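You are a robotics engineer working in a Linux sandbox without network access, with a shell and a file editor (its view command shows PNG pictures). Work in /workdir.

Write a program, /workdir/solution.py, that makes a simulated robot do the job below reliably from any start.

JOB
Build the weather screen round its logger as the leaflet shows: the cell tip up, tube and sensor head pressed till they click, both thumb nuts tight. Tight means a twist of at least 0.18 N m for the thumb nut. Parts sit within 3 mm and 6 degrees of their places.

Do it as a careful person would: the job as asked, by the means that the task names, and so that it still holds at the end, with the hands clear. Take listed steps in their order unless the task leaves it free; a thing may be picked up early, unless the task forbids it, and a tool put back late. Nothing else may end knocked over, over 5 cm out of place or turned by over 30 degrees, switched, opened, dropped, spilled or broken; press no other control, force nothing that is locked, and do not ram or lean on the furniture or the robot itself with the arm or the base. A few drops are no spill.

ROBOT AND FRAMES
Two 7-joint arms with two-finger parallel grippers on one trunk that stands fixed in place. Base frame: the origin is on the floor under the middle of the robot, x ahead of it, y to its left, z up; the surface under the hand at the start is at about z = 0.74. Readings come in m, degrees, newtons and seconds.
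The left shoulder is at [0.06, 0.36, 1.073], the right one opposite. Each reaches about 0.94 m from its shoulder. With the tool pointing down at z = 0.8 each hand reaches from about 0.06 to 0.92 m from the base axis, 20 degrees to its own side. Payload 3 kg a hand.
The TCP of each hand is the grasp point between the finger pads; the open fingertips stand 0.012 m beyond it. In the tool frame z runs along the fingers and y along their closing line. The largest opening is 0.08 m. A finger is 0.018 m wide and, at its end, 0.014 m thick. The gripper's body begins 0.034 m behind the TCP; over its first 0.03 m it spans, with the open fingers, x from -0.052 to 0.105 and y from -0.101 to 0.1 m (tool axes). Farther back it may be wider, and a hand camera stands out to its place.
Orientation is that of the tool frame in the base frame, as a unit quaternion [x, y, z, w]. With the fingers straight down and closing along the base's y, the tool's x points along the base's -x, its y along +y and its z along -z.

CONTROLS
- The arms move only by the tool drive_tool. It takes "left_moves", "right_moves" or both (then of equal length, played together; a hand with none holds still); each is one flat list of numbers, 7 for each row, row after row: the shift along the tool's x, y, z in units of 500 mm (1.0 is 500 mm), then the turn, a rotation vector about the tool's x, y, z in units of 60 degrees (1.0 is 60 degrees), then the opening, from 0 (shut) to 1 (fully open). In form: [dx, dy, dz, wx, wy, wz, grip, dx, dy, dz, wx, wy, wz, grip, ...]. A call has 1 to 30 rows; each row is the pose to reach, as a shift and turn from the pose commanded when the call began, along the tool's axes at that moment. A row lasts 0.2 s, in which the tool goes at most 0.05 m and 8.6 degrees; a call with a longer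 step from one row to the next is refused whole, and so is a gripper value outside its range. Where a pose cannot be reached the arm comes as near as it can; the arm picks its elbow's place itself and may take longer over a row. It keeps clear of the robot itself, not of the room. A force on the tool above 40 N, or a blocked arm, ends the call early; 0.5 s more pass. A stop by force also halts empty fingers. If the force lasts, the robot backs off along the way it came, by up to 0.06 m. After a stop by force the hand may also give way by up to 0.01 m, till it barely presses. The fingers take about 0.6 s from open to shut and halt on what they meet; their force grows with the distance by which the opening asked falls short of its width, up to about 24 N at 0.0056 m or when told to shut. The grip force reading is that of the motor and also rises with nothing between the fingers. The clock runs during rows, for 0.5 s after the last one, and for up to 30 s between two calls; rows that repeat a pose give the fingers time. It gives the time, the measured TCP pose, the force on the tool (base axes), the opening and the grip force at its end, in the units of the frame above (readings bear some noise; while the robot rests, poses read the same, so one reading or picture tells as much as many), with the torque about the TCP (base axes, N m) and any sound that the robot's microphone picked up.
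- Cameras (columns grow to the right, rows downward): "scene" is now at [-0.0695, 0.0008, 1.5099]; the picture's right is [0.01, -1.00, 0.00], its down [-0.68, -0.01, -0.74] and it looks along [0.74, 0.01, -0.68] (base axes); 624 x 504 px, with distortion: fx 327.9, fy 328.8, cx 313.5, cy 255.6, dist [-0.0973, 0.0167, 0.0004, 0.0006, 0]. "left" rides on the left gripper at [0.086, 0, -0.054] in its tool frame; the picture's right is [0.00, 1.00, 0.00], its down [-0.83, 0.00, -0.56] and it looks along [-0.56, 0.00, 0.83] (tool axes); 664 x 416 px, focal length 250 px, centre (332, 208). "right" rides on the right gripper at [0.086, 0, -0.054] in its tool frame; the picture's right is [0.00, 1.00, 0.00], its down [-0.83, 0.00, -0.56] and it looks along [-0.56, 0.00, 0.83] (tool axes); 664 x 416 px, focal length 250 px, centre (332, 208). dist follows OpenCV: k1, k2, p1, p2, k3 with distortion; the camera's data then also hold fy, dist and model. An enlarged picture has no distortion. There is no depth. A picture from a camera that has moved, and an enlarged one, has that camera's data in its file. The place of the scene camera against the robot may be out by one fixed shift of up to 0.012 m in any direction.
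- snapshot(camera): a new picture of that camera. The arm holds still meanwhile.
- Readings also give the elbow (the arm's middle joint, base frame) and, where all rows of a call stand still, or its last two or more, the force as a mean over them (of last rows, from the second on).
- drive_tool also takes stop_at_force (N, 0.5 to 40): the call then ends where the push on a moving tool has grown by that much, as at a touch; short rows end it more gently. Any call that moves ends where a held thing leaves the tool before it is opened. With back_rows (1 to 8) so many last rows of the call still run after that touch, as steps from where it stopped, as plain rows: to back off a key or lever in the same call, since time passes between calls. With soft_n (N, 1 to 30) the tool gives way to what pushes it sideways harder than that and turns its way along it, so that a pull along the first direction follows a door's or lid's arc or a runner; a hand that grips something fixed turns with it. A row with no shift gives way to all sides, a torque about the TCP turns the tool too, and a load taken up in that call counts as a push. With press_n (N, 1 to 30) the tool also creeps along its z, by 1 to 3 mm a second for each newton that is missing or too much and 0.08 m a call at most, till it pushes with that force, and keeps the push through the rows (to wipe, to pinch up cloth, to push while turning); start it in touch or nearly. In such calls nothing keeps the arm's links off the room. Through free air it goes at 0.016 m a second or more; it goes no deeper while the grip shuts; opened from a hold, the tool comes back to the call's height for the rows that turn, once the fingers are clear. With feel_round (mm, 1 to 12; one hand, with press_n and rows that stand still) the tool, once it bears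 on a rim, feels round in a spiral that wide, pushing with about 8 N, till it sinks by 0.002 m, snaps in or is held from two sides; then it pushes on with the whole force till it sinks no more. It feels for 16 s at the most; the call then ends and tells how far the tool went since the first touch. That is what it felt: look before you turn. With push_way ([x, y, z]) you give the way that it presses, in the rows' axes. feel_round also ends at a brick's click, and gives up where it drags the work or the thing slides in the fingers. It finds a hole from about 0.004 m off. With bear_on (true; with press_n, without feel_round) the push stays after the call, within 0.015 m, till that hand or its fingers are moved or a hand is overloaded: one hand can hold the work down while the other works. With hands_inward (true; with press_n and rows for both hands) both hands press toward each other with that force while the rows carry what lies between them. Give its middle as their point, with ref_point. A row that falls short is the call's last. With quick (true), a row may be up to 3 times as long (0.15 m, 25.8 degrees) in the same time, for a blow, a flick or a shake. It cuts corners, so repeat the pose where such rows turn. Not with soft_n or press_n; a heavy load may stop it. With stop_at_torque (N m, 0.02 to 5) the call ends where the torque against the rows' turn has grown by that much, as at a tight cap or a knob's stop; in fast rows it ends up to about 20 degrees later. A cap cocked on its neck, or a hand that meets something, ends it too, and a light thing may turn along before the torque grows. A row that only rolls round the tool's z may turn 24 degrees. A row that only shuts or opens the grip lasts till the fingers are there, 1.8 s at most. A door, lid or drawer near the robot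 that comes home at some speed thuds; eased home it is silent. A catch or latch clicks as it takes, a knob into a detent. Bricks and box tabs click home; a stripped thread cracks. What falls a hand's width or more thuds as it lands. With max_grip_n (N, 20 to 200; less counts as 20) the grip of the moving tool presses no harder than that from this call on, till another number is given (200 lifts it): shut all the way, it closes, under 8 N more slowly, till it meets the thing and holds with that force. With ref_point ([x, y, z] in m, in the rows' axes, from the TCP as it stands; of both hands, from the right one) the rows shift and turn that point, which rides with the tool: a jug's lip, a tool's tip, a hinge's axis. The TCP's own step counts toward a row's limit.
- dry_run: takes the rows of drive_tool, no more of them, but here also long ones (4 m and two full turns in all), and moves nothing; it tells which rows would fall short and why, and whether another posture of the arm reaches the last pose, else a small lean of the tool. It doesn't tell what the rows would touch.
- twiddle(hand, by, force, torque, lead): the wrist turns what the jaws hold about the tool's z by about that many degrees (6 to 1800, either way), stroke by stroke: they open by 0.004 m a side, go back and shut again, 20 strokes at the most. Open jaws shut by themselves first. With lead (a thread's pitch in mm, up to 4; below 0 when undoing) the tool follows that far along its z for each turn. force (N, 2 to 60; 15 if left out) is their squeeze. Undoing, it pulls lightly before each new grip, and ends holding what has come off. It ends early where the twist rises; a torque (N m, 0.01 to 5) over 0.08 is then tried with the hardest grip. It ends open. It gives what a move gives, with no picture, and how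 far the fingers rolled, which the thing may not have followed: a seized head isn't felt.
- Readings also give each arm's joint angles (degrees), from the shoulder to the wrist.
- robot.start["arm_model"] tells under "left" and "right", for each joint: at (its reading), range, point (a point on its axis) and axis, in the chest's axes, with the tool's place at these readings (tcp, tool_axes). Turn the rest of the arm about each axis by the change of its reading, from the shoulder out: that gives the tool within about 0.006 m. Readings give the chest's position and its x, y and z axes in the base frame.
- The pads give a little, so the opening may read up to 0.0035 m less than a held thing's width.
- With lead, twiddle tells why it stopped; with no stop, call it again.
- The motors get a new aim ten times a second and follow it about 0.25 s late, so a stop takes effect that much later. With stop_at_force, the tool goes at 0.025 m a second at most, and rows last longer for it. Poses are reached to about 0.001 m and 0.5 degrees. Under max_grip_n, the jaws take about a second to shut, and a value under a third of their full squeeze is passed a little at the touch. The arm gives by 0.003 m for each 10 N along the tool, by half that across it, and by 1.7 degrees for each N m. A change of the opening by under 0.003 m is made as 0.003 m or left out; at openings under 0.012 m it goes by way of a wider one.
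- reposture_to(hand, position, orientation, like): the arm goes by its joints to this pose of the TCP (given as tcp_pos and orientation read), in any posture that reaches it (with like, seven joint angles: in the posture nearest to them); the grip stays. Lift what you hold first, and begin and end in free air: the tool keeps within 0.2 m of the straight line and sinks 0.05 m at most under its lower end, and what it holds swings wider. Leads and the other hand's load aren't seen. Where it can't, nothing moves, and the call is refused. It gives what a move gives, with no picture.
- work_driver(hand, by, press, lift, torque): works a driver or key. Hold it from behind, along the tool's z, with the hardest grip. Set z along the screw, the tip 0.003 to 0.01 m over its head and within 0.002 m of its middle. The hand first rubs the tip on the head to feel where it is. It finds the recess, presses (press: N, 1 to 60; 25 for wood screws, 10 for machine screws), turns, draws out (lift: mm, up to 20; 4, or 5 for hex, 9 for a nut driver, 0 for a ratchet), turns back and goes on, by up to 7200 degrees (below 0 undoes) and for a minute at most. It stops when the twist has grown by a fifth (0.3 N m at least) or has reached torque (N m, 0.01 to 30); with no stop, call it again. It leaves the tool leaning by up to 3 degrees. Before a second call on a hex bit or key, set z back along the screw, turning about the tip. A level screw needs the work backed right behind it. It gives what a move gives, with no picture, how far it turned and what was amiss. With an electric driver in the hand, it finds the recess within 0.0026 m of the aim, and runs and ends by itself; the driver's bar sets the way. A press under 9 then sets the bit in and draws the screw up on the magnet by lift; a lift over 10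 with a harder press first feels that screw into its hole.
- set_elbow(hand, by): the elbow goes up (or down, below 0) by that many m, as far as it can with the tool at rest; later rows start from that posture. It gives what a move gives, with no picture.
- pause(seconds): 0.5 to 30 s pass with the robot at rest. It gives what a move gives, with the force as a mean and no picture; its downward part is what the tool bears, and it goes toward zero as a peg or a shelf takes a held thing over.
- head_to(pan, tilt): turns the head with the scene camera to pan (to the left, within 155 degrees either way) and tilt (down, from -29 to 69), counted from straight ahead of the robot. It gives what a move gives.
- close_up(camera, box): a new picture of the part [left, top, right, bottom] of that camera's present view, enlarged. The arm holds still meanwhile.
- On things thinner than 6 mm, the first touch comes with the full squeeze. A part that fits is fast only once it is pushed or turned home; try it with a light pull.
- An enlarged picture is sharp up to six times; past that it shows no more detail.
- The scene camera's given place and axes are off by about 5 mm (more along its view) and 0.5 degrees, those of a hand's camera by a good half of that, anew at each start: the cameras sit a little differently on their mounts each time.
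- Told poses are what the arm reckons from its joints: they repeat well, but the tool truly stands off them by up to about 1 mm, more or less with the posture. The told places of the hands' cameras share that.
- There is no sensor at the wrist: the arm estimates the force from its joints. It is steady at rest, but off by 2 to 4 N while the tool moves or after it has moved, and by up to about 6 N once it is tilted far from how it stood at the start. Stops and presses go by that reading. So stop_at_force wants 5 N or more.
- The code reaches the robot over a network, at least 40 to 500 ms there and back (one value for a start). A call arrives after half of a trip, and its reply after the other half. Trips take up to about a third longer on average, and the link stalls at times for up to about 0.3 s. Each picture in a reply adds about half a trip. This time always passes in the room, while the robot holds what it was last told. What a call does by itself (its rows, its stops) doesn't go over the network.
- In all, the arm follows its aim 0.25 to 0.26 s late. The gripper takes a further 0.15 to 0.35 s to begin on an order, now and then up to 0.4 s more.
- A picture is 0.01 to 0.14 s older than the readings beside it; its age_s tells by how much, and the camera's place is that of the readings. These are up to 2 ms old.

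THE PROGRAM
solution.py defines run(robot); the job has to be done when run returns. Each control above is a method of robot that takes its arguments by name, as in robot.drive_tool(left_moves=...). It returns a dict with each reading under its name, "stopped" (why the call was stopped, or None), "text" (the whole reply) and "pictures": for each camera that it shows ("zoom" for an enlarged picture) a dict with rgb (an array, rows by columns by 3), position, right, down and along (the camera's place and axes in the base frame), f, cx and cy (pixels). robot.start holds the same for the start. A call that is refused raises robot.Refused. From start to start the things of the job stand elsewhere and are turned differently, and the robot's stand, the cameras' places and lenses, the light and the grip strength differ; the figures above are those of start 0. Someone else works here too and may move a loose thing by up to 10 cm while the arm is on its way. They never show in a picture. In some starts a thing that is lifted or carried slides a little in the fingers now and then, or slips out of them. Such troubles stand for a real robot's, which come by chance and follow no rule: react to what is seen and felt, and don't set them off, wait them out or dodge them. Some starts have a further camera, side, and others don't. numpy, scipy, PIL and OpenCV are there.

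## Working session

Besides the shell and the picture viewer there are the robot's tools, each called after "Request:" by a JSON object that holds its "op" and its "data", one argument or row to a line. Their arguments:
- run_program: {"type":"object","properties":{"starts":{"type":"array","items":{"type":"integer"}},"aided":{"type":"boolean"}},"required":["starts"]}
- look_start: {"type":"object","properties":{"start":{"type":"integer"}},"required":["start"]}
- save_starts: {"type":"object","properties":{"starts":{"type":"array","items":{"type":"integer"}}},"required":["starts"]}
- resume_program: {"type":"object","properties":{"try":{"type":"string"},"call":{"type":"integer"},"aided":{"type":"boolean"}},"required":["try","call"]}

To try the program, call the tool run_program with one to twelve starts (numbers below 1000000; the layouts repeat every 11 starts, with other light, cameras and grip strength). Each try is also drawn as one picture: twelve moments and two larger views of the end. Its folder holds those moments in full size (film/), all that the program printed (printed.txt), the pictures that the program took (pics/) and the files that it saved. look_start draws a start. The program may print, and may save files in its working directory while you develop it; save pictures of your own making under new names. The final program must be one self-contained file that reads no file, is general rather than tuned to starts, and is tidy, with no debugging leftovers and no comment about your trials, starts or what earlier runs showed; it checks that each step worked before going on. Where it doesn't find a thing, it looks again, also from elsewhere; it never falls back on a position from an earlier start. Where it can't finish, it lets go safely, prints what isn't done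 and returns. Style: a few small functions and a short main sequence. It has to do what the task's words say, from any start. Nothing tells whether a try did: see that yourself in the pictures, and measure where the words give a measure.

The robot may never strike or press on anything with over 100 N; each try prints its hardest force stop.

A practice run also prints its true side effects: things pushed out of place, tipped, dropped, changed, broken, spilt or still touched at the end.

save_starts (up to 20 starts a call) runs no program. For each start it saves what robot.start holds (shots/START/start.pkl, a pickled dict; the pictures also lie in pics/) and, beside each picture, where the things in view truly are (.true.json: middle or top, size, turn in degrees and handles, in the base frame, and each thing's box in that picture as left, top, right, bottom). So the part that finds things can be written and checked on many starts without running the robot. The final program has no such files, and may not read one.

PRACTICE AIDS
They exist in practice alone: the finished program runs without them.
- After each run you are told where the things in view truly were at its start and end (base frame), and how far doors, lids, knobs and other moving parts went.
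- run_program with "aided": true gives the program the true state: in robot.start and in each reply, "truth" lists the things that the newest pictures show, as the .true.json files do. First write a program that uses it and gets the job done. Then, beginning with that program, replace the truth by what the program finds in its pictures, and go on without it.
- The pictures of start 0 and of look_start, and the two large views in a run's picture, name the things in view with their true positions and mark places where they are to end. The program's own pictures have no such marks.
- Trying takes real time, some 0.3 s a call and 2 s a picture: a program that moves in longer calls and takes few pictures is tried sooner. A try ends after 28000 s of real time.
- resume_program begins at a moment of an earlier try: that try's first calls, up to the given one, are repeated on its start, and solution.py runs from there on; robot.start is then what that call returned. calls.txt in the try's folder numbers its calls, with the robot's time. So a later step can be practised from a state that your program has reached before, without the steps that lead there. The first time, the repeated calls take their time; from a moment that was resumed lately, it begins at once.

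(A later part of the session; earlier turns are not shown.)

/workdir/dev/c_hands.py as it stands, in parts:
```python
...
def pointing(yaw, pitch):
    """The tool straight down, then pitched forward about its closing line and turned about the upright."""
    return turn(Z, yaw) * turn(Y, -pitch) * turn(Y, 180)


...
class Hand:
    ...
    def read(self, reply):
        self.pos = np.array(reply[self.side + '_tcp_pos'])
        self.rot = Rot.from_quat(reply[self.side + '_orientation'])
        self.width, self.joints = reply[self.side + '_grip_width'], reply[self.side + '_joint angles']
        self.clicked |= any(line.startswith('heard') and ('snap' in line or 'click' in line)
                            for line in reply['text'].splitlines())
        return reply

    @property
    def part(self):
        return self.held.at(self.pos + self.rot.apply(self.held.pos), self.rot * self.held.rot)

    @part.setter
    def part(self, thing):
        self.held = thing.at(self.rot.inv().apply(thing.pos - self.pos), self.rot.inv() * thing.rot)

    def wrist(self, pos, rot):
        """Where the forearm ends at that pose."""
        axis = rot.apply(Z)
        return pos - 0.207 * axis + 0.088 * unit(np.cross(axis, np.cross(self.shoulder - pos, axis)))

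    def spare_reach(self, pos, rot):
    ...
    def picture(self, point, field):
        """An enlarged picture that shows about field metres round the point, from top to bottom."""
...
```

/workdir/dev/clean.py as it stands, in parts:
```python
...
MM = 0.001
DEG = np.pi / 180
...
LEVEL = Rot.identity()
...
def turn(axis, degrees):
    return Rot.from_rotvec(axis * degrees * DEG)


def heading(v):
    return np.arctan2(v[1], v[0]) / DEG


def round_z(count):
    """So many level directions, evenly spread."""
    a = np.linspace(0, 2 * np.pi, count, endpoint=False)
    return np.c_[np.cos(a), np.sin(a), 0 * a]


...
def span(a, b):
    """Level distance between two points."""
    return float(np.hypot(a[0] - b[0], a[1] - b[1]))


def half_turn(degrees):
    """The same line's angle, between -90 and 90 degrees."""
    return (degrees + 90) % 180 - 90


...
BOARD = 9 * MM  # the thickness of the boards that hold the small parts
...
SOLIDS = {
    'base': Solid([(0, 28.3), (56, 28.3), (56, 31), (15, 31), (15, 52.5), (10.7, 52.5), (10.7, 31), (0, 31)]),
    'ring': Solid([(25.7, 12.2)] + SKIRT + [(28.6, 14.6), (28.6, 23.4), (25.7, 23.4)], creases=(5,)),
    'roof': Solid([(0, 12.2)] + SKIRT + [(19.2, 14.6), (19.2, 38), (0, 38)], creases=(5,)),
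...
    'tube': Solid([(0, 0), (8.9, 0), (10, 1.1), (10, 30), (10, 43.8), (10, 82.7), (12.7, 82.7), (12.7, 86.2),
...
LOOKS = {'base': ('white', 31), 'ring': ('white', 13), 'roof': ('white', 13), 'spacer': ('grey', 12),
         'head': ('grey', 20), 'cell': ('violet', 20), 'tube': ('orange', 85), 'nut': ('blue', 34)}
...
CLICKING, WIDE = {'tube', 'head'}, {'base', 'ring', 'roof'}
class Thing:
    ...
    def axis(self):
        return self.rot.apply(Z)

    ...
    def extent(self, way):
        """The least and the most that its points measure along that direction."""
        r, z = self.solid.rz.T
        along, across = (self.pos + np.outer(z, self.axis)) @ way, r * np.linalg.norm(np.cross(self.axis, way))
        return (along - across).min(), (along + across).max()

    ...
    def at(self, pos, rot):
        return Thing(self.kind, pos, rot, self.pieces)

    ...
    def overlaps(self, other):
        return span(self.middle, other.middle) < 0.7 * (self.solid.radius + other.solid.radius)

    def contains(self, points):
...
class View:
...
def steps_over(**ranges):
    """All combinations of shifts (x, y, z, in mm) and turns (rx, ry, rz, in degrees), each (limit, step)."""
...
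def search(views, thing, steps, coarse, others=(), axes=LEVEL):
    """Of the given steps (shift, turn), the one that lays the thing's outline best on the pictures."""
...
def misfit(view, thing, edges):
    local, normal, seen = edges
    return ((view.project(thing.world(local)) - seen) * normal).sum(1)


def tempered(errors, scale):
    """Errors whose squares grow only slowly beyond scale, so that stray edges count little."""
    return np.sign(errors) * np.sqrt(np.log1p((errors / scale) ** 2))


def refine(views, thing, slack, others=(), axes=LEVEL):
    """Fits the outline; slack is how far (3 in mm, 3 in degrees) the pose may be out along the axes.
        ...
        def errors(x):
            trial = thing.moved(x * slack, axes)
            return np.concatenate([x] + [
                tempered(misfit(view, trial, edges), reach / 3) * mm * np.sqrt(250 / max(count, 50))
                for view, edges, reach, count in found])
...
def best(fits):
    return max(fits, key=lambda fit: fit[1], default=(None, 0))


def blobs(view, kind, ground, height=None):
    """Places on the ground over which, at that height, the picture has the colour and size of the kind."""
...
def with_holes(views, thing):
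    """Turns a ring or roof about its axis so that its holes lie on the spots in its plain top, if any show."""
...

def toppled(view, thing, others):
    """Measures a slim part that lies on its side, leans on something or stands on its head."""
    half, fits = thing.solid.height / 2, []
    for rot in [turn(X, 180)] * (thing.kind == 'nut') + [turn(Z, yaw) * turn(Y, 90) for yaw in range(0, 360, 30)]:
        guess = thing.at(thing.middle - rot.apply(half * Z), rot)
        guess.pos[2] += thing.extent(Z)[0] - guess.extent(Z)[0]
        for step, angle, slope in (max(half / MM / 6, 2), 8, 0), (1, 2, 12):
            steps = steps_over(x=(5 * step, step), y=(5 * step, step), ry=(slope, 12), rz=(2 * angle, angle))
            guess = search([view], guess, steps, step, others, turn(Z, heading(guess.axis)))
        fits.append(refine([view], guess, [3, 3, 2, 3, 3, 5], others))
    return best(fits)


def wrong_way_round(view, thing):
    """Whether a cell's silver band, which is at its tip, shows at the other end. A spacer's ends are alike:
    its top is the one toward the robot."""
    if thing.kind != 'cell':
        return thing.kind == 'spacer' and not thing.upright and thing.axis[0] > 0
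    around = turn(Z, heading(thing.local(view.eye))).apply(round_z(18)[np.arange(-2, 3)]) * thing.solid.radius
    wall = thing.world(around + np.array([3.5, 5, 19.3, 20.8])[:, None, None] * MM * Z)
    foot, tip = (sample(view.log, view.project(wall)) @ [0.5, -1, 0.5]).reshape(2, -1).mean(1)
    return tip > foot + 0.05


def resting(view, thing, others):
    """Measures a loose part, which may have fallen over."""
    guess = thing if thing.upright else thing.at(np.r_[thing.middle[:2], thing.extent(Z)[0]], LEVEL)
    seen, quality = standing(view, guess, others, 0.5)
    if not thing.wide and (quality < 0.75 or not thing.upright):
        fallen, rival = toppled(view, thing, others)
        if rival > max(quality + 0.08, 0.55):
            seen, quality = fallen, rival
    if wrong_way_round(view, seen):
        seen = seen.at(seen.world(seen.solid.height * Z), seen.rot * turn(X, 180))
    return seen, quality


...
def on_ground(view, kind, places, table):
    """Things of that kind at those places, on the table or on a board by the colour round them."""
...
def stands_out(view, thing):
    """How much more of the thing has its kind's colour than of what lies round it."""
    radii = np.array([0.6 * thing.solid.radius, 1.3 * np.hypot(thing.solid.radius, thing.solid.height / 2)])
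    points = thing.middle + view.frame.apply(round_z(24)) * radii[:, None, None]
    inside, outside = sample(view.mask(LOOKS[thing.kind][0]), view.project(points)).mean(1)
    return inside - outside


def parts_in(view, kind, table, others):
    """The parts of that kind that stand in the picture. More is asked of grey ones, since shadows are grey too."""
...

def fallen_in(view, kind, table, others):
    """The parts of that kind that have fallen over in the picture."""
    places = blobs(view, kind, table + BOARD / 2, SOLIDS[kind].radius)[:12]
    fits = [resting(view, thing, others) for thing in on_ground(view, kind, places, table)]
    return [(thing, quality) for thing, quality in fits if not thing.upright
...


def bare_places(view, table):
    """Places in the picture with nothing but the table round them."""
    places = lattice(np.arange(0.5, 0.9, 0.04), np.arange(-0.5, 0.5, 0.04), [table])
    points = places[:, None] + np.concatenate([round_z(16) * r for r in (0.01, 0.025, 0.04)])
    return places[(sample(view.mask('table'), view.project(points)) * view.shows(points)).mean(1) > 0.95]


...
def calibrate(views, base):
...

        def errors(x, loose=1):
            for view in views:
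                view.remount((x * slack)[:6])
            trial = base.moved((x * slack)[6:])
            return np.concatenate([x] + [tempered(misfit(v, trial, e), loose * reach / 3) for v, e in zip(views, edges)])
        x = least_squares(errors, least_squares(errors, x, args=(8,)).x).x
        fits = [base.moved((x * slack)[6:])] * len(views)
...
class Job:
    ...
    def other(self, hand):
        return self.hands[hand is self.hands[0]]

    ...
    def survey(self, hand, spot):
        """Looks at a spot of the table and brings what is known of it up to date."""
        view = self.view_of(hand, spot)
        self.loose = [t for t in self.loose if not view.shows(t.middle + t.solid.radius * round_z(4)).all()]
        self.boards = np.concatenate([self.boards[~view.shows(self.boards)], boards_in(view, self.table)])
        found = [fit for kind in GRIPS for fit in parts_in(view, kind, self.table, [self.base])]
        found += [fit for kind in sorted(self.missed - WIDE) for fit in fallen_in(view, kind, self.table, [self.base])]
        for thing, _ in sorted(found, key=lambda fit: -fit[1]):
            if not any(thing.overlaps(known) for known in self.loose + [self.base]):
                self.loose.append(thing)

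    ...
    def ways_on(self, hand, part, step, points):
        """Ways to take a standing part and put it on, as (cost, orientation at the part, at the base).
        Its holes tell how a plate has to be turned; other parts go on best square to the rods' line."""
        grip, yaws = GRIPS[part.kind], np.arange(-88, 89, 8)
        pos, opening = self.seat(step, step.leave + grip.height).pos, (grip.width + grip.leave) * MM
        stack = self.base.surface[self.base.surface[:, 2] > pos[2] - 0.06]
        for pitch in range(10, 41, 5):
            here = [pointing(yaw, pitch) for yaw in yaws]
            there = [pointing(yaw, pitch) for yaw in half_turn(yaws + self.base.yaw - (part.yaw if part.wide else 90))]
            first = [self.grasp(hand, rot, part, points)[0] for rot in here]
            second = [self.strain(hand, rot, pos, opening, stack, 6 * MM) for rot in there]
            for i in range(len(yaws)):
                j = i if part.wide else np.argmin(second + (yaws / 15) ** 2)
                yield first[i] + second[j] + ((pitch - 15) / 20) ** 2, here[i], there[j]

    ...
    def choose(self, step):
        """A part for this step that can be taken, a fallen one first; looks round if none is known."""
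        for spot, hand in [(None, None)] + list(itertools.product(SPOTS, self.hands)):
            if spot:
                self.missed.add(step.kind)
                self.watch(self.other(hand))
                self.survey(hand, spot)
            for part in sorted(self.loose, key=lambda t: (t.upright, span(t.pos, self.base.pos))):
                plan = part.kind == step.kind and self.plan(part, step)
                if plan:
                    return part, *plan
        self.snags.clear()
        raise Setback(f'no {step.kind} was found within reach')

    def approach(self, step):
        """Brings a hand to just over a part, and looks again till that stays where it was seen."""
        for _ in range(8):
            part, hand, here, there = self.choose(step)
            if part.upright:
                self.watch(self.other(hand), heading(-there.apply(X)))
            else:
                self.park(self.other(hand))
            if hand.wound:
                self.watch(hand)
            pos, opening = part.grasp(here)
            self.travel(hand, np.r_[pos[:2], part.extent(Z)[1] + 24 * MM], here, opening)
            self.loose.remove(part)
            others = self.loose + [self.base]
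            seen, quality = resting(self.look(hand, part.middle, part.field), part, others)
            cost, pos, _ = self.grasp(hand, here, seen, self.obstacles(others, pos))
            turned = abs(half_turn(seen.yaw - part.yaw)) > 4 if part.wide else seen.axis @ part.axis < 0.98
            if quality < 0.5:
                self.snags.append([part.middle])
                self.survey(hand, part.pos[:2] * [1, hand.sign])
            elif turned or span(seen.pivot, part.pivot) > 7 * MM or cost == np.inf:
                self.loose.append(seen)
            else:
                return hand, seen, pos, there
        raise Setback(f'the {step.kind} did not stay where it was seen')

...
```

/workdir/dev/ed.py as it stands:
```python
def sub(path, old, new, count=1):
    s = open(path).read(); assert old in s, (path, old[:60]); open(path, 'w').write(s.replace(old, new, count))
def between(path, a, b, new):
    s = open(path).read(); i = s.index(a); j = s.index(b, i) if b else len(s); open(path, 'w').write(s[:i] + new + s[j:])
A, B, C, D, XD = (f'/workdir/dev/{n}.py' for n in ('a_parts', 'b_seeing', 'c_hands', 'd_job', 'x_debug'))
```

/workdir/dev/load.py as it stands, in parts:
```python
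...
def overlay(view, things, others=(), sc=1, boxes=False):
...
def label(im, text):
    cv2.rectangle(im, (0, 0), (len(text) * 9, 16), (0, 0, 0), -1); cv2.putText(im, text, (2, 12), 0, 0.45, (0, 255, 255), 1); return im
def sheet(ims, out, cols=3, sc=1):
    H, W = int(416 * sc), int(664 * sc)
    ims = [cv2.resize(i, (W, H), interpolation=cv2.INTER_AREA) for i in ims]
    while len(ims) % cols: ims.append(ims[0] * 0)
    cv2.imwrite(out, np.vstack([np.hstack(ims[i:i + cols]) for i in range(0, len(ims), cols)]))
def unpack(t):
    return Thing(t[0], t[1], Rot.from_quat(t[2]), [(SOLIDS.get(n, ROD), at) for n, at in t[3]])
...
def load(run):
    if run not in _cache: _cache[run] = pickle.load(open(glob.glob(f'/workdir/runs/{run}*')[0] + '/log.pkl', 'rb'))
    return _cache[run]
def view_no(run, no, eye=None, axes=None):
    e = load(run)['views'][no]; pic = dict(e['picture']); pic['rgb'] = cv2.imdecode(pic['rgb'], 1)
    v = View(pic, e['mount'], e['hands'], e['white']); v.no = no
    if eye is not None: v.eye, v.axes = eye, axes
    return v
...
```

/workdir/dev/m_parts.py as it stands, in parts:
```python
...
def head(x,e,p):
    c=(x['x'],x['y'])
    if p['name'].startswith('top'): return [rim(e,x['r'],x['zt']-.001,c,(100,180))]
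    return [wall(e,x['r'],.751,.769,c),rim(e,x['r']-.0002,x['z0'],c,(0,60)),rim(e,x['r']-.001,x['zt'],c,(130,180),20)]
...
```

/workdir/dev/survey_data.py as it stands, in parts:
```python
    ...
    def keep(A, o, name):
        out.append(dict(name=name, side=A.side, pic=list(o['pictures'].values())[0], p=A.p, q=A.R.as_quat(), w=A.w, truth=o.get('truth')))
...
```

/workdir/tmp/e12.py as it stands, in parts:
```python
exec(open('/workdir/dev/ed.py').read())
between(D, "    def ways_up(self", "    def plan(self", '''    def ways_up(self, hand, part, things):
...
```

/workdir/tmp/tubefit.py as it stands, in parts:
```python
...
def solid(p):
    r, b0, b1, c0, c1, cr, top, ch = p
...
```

View /workdir/tmp/a.png

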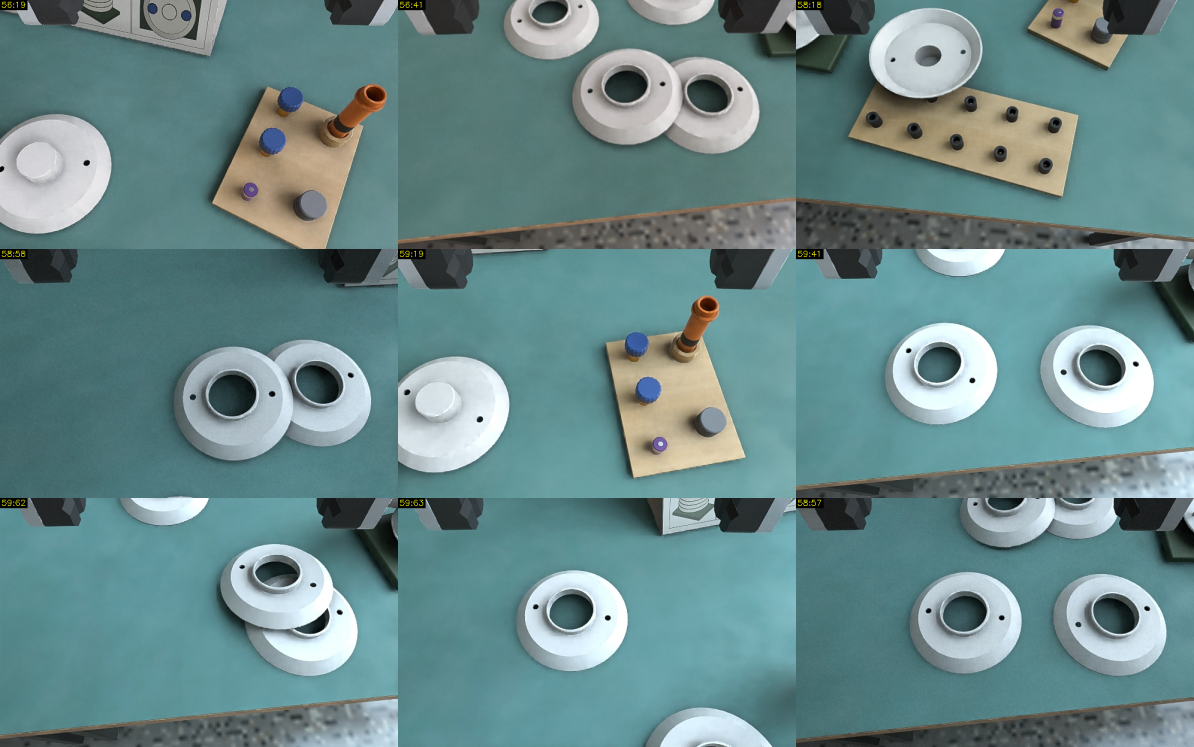

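```bash
cd /workdir && python - <<'E'
exec(open('dev/ed.py').read())
between(B, 'def toppled(', 'def wrong_way_round(', '''def attitudes(thing):
    """Ways in which a dropped part comes to rest: a plate aslant, others on their side, a nut also on its head."""
    if thing.wide:
        return [turn(way, slope) for way in round_z(6) for slope in (7, 16)]
    return [turn(way, 90) for way in round_z(12)] + [turn(X, 180)] * (thing.kind == 'nut')


def toppled(view, thing, others):
    """Measures a dropped part, which may lean on something."""
    half, fits = thing.solid.height / 2, []
    for rot in attitudes(thing):
        guess = thing.at(thing.middle - rot.apply(half * Z), rot)
        guess.pos[2] += thing.extent(Z)[0] - guess.extent(Z)[0]
        for step, angle, slope in (max(half / MM / 6, 5 if thing.wide else 2), 8, 0), (1, 2, 12):
            steps = steps_over(x=(5 * step, step), y=(5 * step, step), ry=(slope, 12), rz=(2 * angle, angle))
            guess = search([view], guess, steps, step, others, turn(Z, heading(guess.axis)))
        fits.append(refine([view], guess, [3, 3, 2, 3, 3, 5], others))
    thing, quality = refine([view], best(fits)[0], [3, 3, 1, 3, 3, 5], others)
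    return with_holes([view], thing) if thing.wide else thing, quality


''')
sub(B, "    if not thing.wide and (quality < 0.75 or not thing.upright):", "    if quality < (0.65 if thing.wide else 0.75) or not thing.plumb:")
sub(B, "    guess = thing if thing.upright else thing.at(", "    guess = thing if thing.plumb else thing.at(")
sub(A, '''    @property
    def middle(self):''', '''    @property
    def plumb(self):
        return self.axis[2] > 0.998

    @property
    def middle(self):''')
sub(A, '''        return span(self.middle, other.middle) < 0.7 * (self.solid.radius + other.solid.radius)
''', '''        """Whether the two are too near to be different things; a plate may lie partly on another."""
        share = 0.25 if {self.kind, other.kind} <= {'ring', 'roof'} else 0.7
        return span(self.middle, other.middle) < share * (self.solid.radius + other.solid.radius)
''')
between(B, 'def fallen_in(', 'def bare_places(', '''def fallen_in(view, kind, table, others):
    """The parts of that kind that have fallen over or lean on something in the picture."""
    places = blobs(view, kind, table + BOARD / 2, min(SOLIDS[kind].radius, 20 * MM))[:12]
    fits = [resting(view, thing, others) for thing in on_ground(view, kind, places, table)]
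    return [(thing, quality) for thing, quality in fits if not thing.plumb
            and (not thing.wide or quality > 0.6)
            and (LOOKS[kind][0] != 'grey' or quality > 0.8 and stands_out(view, thing) > 0.65)]


''')
sub(B, '''            return np.concatenate([x] + [tempered(misfit(v, trial, e), loose * reach / 3) for v, e in zip(views, edges)])
        x = least_squares(errors, least_squares(errors, x, args=(8,)).x).x''', '''            return np.concatenate([x] + [tempered(misfit(v, trial, e), scale) for v, e in zip(views, edges)])
        for scale in 8 * reach / 3, reach / 3:
            x = least_squares(errors, x, args=(scale,)).x''')
sub(B, "def errors(x, loose=1):", "def errors(x, scale):")
sub(D, "sorted(self.missed - WIDE)", "sorted(self.missed)")
sub(D, "key=lambda t: (t.upright, span(t.pos, self.base.pos))", "key=lambda t: (t.plumb, span(t.pos, self.base.pos))")
sub(D, '''        for pitch in range(10, 41, 5):
            here = [pointing(yaw, pitch) for yaw in yaws]
''', '''        slant = LEVEL if part.plumb else Rot.from_rotvec(np.cross(Z, part.axis))
        for pitch in range(10, 41, 5):
            here = [slant * pointing(yaw, pitch) for yaw in yaws]
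''')
sub(D, "turned = abs(half_turn(seen.yaw - part.yaw)) > 4 if part.wide else seen.axis @ part.axis < 0.98",
       "swing, spin = np.linalg.norm(seen.axis - part.axis) / DEG, abs(half_turn(seen.yaw - part.yaw))\n            turned = max(swing, spin) > 4 if part.wide else swing > 11")
E
cat > tmp/t8.py <<'E'
exec(open('/workdir/dev/load.py').read())
ims = []
for a in sys.argv[1:]:
    r, no, kind = a.split(':'); run = '040_start' + r; v = view_no(run, int(no)); t0 = time.time()
    base = [unpack(o) for f in load(run)['fits'] for o in f['others'] if o[0] == 'base'][-1]
    found = parts_in(v, kind, base.pos[2], [base]) + fallen_in(v, kind, base.pos[2], [base]); keep = []
    for t, q in sorted(found, key=lambda f: -f[1]):
        if not any(t.overlaps(k) for k in keep): keep.append(t)
    print(a, '%.1fs' % (time.time() - t0), *[f'{"*" if t in keep else ""}{(t.middle * 1000).round()} {(t.axis[:2] / DEG).round()} y{t.yaw:.0f} q{q:.2f}' for t, q in found], sep=' | ')
    ims.append(label(overlay(v, keep), a))
sheet(ims, '/workdir/tmp/a.png', 3, 0.6)
E
python tmp/t8.py 56:19:roof 56:41:ring 58:18:roof 58:58:ring 59:19:roof 59:62:ring 56:41:roof 59:19:ring 58:18:ring
```

```text
56:19:roof | 3.3s | *[ 799. -139.  764.] [-1. -7.] y-79 q0.83
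56:41:ring | 1.7s | *[676. 168. 751.] [0. 0.] y-82 q0.74 | *[828. 350. 751.] [0. 0.] y-78 q0.81
58:18:roof | 0.1s
58:58:ring | 1.7s | *[842. 166. 751.] [0. 0.] y-78 q0.75 | *[834. 265. 758.] [-1.  7.] y86 q0.88
59:19:roof | 1.7s | *[ 811. -138.  764.] [ 1. -7.] y76 q0.83
59:62:ring | 1.6s
56:41:roof | 3.1s
59:19:ring | 1.5s
58:18:ring | 0.1s
```

```bash
cd /workdir && ls dev dev/tmp tmp 2>/dev/null | head -80 && wc -l dev/*.py && cat dev/build.sh && cat dev/a_parts.py
```

```text
dev:
_resume.py
a_parts.py
b_seeing.py
base_left.pkl
base_right.pkl
brief.py
build.sh
c_hands.py
clean.py
d_job.py
dbg.py
e1.py
e2.py
e3.py
e4.py
e5.py
e5lib.py
e6.py
e7.py
e8.py
e9.py
ed.py
ev.py
fit0.py
last.sh
lib0.py
lib1.py
load.py
m_base.py
m_parts.py
meas.py
mkresume.py
mock.py
mont.py
p1_vision.py
r1.py
r2.py
r3.py
r4.py
r5.py
show.py
survey_data.py
t1.py
t10.py
t11.py
t12.py
t13.py
t14.py
t14b.py
t15.py
t16.py
t17.py
t18.py
t18b.py
t19.py
t2.py
t3.py
t4.py
t5.py
t6.py
t7.py
t8.py
t9.py
v034
v039
x_data.py
x_debug.py

tmp:
a.png
b.png
b_034_start56.png
b_034_start57.png
b_034_start58.png
b_034_start59.png
b_034_start60.png
b_034_start61.png
b_034_start62.png
b_034_start63.png
    16 dev/_resume.py
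   270 dev/a_parts.py
   376 dev/b_seeing.py
    32 dev/brief.py
   158 dev/c_hands.py
  1238 dev/clean.py
   452 dev/d_job.py
    18 dev/dbg.py
    10 dev/e1.py
    49 dev/e2.py
    25 dev/e3.py
    31 dev/e4.py
    16 dev/e5.py
    48 dev/e5lib.py
    22 dev/e6.py
    18 dev/e7.py
    10 dev/e8.py
    22 dev/e9.py
     5 dev/ed.py
    13 dev/ev.py
    65 dev/fit0.py
    40 dev/lib0.py
    54 dev/lib1.py
    37 dev/load.py
    13 dev/m_base.py
    45 dev/m_parts.py
    40 dev/meas.py
    23 dev/mkresume.py
    12 dev/mock.py
    15 dev/mont.py
   315 dev/p1_vision.py
    19 dev/r1.py
    11 dev/r2.py
     5 dev/r3.py
    29 dev/r4.py
    25 dev/r5.py
     8 dev/show.py
    10 dev/survey_data.py
    22 dev/t1.py
    12 dev/t10.py
    14 dev/t11.py
    24 dev/t12.py
    11 dev/t13.py
    25 dev/t14.py
    10 dev/t14b.py
    13 dev/t15.py
    21 dev/t16.py
    20 dev/t17.py
    33 dev/t18.py
    35 dev/t18b.py
    18 dev/t19.py
    18 dev/t2.py
    26 dev/t3.py
    10 dev/t4.py
    41 dev/t5.py
    21 dev/t6.py
    11 dev/t7.py
    19 dev/t8.py
    20 dev/t9.py
    19 dev/x_data.py
    89 dev/x_debug.py
  4127 total
cd /workdir; cat dev/a_parts.py dev/b_seeing.py dev/c_hands.py dev/d_job.py > dev/clean.py
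if [ "$1" = clean ]; then cp dev/clean.py solution.py; else cat dev/clean.py dev/x_debug.py $1 > solution.py; fi
python -c "import solution" && wc -l dev/clean.py
"""Builds the weather screen round its logger.

Every part is a turned solid of known profile. The hand cameras find it by its colour and measure it
by fitting its outline: on the table, in the fingers, and again once it is in place. While one hand
sets a part, the other watches from the side. Lengths are in metres, tables in millimetres.
"""
import contextlib
import itertools
from collections import namedtuple
from functools import cached_property, partial

import cv2
import numpy as np
from scipy.optimize import least_squares
from scipy.spatial.distance import cdist
from scipy.spatial.transform import Rotation as Rot

MM = 0.001
DEG = np.pi / 180
X, Y, Z = np.eye(3)
LEVEL = Rot.identity()


class Setback(Exception):
    """A step did not work out."""


class Blocked(Setback):
    """An arm fell short of its pose."""


def unit(v):
    return v / np.maximum(np.linalg.norm(v, axis=-1, keepdims=True), 1e-12)


def turn(axis, degrees):
    return Rot.from_rotvec(axis * degrees * DEG)


def heading(v):
    return np.arctan2(v[1], v[0]) / DEG


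def round_z(count):
    """So many level directions, evenly spread."""
    a = np.linspace(0, 2 * np.pi, count, endpoint=False)
    return np.c_[np.cos(a), np.sin(a), 0 * a]


def lattice(xs, ys, zs):
    return np.array(list(itertools.product(xs, ys, zs)))


def span(a, b):
    """Level distance between two points."""
    return float(np.hypot(a[0] - b[0], a[1] - b[1]))


def half_turn(degrees):
    """The same line's angle, between -90 and 90 degrees."""
    return (degrees + 90) % 180 - 90


# ---------------------------------------------------------------- the parts

class Solid:
    """A turned solid. The profile (r, z) runs out along the bottom, up the wall and in along the top;
    creases are the numbers of those corners that show as lines also inside the outline, and stripes
    the heights of lines on its wall, which show where that is seen squarely from near by."""

    def __init__(self, profile, creases=(), stripes=()):
        self.rz, self.creases, self.stripes = np.array(profile, float) * MM, creases, stripes
        step = np.roll(self.rz, -1, 0) - self.rz
        self.normals = unit(np.c_[step[:, 1], -step[:, 0]])
        self.radius, self.height = self.rz.max(0)
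        self.grid = np.zeros((int(self.height * 1e4) + 4, int(self.radius * 1e4) + 3), np.uint8)
        cv2.fillPoly(self.grid, [np.rint(self.rz * 1e4 + [0, 1]).astype(np.int32)], 1)
        corners = zip(self.rz, self.rz[1:])
        line = np.concatenate([np.linspace(a, b, int(np.linalg.norm(b - a) * 200) + 2)[1:] for a, b in corners])
        self.surface = np.concatenate([round_z(int(r * 1200) + 8) * r + z * Z for r, z in line])
        self.tipping = np.arctan2(self.rz[1, 0], self.surface[:, 2].mean())

    def contains(self, p):
        row = np.clip(p[..., 2] * 1e4 + 1.5, 0, self.grid.shape[0] - 1).astype(int)
        col = np.clip(np.hypot(p[..., 0], p[..., 1]) * 1e4, 0, self.grid.shape[1] - 1).astype(int)
        return self.grid[row, col] > 0

    def edges(self, eye):
        """Rows of (point, tangent, outward normal) on the lines that show from the eye."""
        far, ahead = np.hypot(eye[0], eye[1]), np.arctan2(eye[1], eye[0])
        rows = []
        for k, (r, z) in enumerate(self.rz):
            (r2, z2), pair = self.rz[(k + 1) % len(self.rz)], self.normals[[k - 1, k]]
            if r > 0:
                a = np.linspace(0, 2 * np.pi, int(np.clip(r * 5000, 16, 90)), endpoint=False)
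                facing = pair[:, :1] * (far * np.cos(a) - r) + pair[:, 1:] * (eye[2] - z) > 0
                convex = pair[0, 0] * pair[1, 1] > pair[0, 1] * pair[1, 0]
                a = ahead + a[(facing[0] != facing[1]) & convex | facing.all(0) & (k in self.creases)]
                out, (nr, nz) = np.c_[np.cos(a), np.sin(a), 0 * a], unit(pair.sum(0))
                rows.append(np.stack([out * r + z * Z, np.cross(Z, out), out * nr + nz * Z], 1))
            nr, nz = pair[1]
            count = min(int(np.hypot(r2 - r, z2 - z) / MM), 50)
            cosine = (r - nz / nr * (eye[2] - z)) / max(far, 1e-6) if nr > 0.1 else 2
            if abs(cosine) < 1 and count > 1:
                a = ahead + np.repeat([1, -1], count) * np.arccos(cosine)
                s = np.tile((np.arange(count) + 0.5) / count, 2)[:, None]
                out = np.c_[np.cos(a), np.sin(a), 0 * a]
                along = out * (r2 - r) + (z2 - z) * Z
                rows.append(np.stack([out * r + z * Z + s * along, unit(along), out * nr + nz * Z], 1))
        a = np.linspace(-1, 1, 21)
        a = ahead + a[(np.cos(a) * far > 0.7 * np.linalg.norm(eye)) & (far < 0.2)]
        out = np.c_[np.cos(a), np.sin(a), 0 * a]
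        rows += [np.stack([out * self.radius + z * MM * Z, np.cross(Z, out), out], 1) for z in self.stripes]
        return np.concatenate(rows)


TABLE = 0.74  # about where its top is, till that has been measured
BOARD = 9 * MM  # the thickness of the boards that hold the small parts
ROD_X, ROD_TOP, DISC_TOP = 43 * MM, 136.5 * MM, 31 * MM  # on the base, from the middle of its foot
PLATE_TOP = 14.6 * MM  # the flat of a plate, that is, of a ring or the roof
SKIRT = [(53, 12.2), (65, 0), (67.6, 0), (67.6, 1), (54.2, 14.6)]
ROD = Solid([(0, 0), (3, 0), (3, 88), (3, 104), (1.9, 105.5), (0, 105.5)])
FOOT = lattice(np.linspace(-74, 74, 31), np.linspace(-55, 55, 23), [10]) * MM
SOLIDS = {
    'base': Solid([(0, 28.3), (56, 28.3), (56, 31), (15, 31), (15, 52.5), (10.7, 52.5), (10.7, 31), (0, 31)]),
    'ring': Solid([(25.7, 12.2)] + SKIRT + [(28.6, 14.6), (28.6, 23.4), (25.7, 23.4)], creases=(5,)),
    'roof': Solid([(0, 12.2)] + SKIRT + [(19.2, 14.6), (19.2, 38), (0, 38)], creases=(5,)),
    'spacer': Solid([(0, 0), (6.5, 0), (7, 0.5), (7, 15.5), (6.5, 16), (0, 16)]),
    'tube': Solid([(0, 0), (8.9, 0), (10, 1.1), (10, 30), (10, 43.8), (10, 82.7), (12.7, 82.7), (12.7, 86.2),
                   (10, 86.2), (10, 94), (0, 94)], creases=(3, 4)),
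    'cell': Solid([(0, 0), (6.5, 0), (7.25, 0.8), (7.25, 23.3), (6.2, 24.3), (0, 24.3)]),
    'head': Solid([(0, 0), (13, 0), (13.4, 0.4), (13.4, 22.2), (12.4, 23.2), (0, 23.2)], stripes=(10.8, 13.8, 16.8)),
    'nut': Solid([(0, 0), (7.5, 0), (7.5, 23.4), (12.2, 23.4), (12.8, 24), (12.8, 36), (11.8, 37), (0, 37)]),
}
# Each part's colour, and the height (mm) at which it shows best.
LOOKS = {'base': ('white', 31), 'ring': ('white', 13), 'roof': ('white', 13), 'spacer': ('grey', 12),
         'head': ('grey', 20), 'cell': ('violet', 20), 'tube': ('orange', 85), 'nut': ('blue', 34)}
# Colours as logarithms: lightness against the table, red against green, blue against green.
TINTS = [('grey', (-1.0, 0, -0.02)), ('grey', (-0.15, 0, 0.02)), ('violet', (-0.45, 0.22, 0.3)),
         ('blue', (-0.4, -0.33, 0.45)), ('orange', (-0.7, 0.6, -0.62)), ('white', (0.45, 0, 0)),
         ('board', (0.1, 0.17, -0.24)), ('table', (-0.2, -0.3, 0))]
# How a part is held, in mm: the TCP's height over its bottom, the width between the fingers, and how much
# wider they open to take it and to leave it.
Grip = namedtuple('Grip', 'height width take leave')
GRIPS = {'spacer': Grip(18, 13, 18, 5.5), 'ring': Grip(28, 56, 20, 11), 'roof': Grip(39, 37.5, 22, 9),
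         'tube': Grip(101.3, 19, 20, 9), 'cell': Grip(29.3, 13.5, 18, 10), 'head': Grip(25, 26, 18, 10),
         'nut': Grip(38, 24.5, 15, 11)}
FINGERTIPS = 15 * MM  # the least height of the TCP over what a part lies on
# The leaflet, in mm from the middle of the base's bottom: each part's place along the rods' line, and the
# height of its bottom where it begins to go on, where it is let go, and where it is home.
Step = namedtuple('Step', 'kind x mouth leave home')
STOREY, RODS = 18.3, (-43, 43)


def spacers(storey):
    home = 31 + STOREY * storey
    return [Step('spacer', x, 136.5, max(home + 14, 96.5), home) for x in RODS]


def plate(kind, storey):
    home = 35 + STOREY * storey
    return [Step(kind, 0, 124.3, max(home, 85.5), home)]


LEAFLET = [step for storey in range(4) for step in spacers(storey) + plate('ring', storey)]
LEAFLET += [Step('tube', 0, 52.5, 31, 31), Step('cell', 0, 125, 111, 111), Step('head', 0, 135.3, 117.5, 117.5)]
LEAFLET += spacers(4) + plate('roof', 4) + [Step('nut', x, 136.5, 129, 129) for x in RODS]
TIGHT_NUTS = [Step('nut', x, 129, 122.8, 122.8) for x in RODS]
LEAD, TWIST = 1.0, 0.26  # the thread's pitch in mm, and the twist in N m to which the nuts are taken
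CLICKING, WIDE = {'tube', 'head'}, {'base', 'ring', 'roof'}


class Thing:
    """A part at a pose: pos is the middle of its bottom, and its x runs through the rods' holes.
    Its pieces are solids at their offsets; the base gains one for each part that is put on."""

    def __init__(self, kind, pos, rot=LEVEL, pieces=None):
        self.kind, self.pos, self.rot, self.solid = kind, np.array(pos, float), rot, SOLIDS[kind]
        rods = [(ROD, side * ROD_X * X + DISC_TOP * Z) for side in (1, -1) if kind == 'base']
        self.pieces = pieces or [(self.solid, 0 * Z)] + rods
        self.wide = kind in WIDE

    @property
    def axis(self):
        return self.rot.apply(Z)

    @property
    def yaw(self):
        return heading(self.rot.apply(X))

    @property
    def top(self):
        return max(at[2] + solid.height for solid, at in self.pieces)

    @property
    def upright(self):
        return self.axis[2] > 0.9

    @property
    def plumb(self):
        return self.axis[2] > 0.998

    @property
    def middle(self):
        return self.world(self.solid.height / 2 * Z)

    @property
    def pivot(self):
        """The point just under its top, about which it would turn in the fingers."""
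        return self.world((self.solid.height - 4 * MM) * Z)

    @property
    def field(self):
        """How much a close-up of it has to show."""
        return max(self.solid.height + 45 * MM, 2.2 * self.solid.radius)

    @property
    def surface(self):
        """Points all over it, about 5 mm apart."""
        points = [solid.surface + at for solid, at in self.pieces]
        return self.world(np.concatenate(points + [FOOT] * (self.kind == 'base')))

    def extent(self, way):
        """The least and the most that its points measure along that direction."""
        r, z = self.solid.rz.T
        along, across = (self.pos + np.outer(z, self.axis)) @ way, r * np.linalg.norm(np.cross(self.axis, way))
        return (along - across).min(), (along + across).max()

    def grasp(self, rot):
        """Where the TCP goes, and how wide the fingers open, to take it with the tool turned so."""
        grip, closing = GRIPS[self.kind], rot.apply(Y)
        if self.upright:
            return self.world(grip.height * MM * Z), (grip.width + grip.take) * MM
        point, (low, high) = self.world(0.75 * self.solid.height * Z), self.extent(closing)
        point += closing * ((low + high) / 2 - point @ closing)
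        point[2] = max(point[2], self.extent(Z)[0] + FINGERTIPS)
        return point, high - low + 12 * MM

    def world(self, local):
        return self.pos + local @ self.rot.as_matrix().T

    def local(self, points):
        return (points - self.pos) @ self.rot.as_matrix()

    def at(self, pos, rot):
        return Thing(self.kind, pos, rot, self.pieces)

    def posts(self, *places):
        """Only its slim pieces at these places (mm) along its x."""
        slim = [(solid, at) for solid, at in self.pieces if solid.radius < 0.02 and round(at[0] / MM) in places]
        return Thing(self.kind, self.pos, self.rot, slim)

    def moved(self, step, axes=LEVEL):
        """Shifted by step[:3] and turned about its pivot by step[3:], both along the given axes."""
        spin = Rot.from_rotvec(axes.apply(step[3:]))
        return self.at(self.pivot + axes.apply(step[:3]) + spin.apply(self.pos - self.pivot), spin * self.rot)

    def overlaps(self, other):
        """Whether the two are too near to be different things; a plate may lie partly on another."""
        share = 0.25 if {self.kind, other.kind} <= {'ring', 'roof'} else 0.7
        return span(self.middle, other.middle) < share * (self.solid.radius + other.solid.radius)

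    def contains(self, points):
        local = self.local(points)
        return np.any([solid.contains(local - at) for solid, at in self.pieces], 0)

    def edges(self, eye):
        return np.concatenate([solid.edges(self.local(eye) - at) + [at, 0 * Z, 0 * Z] for solid, at in self.pieces])
```

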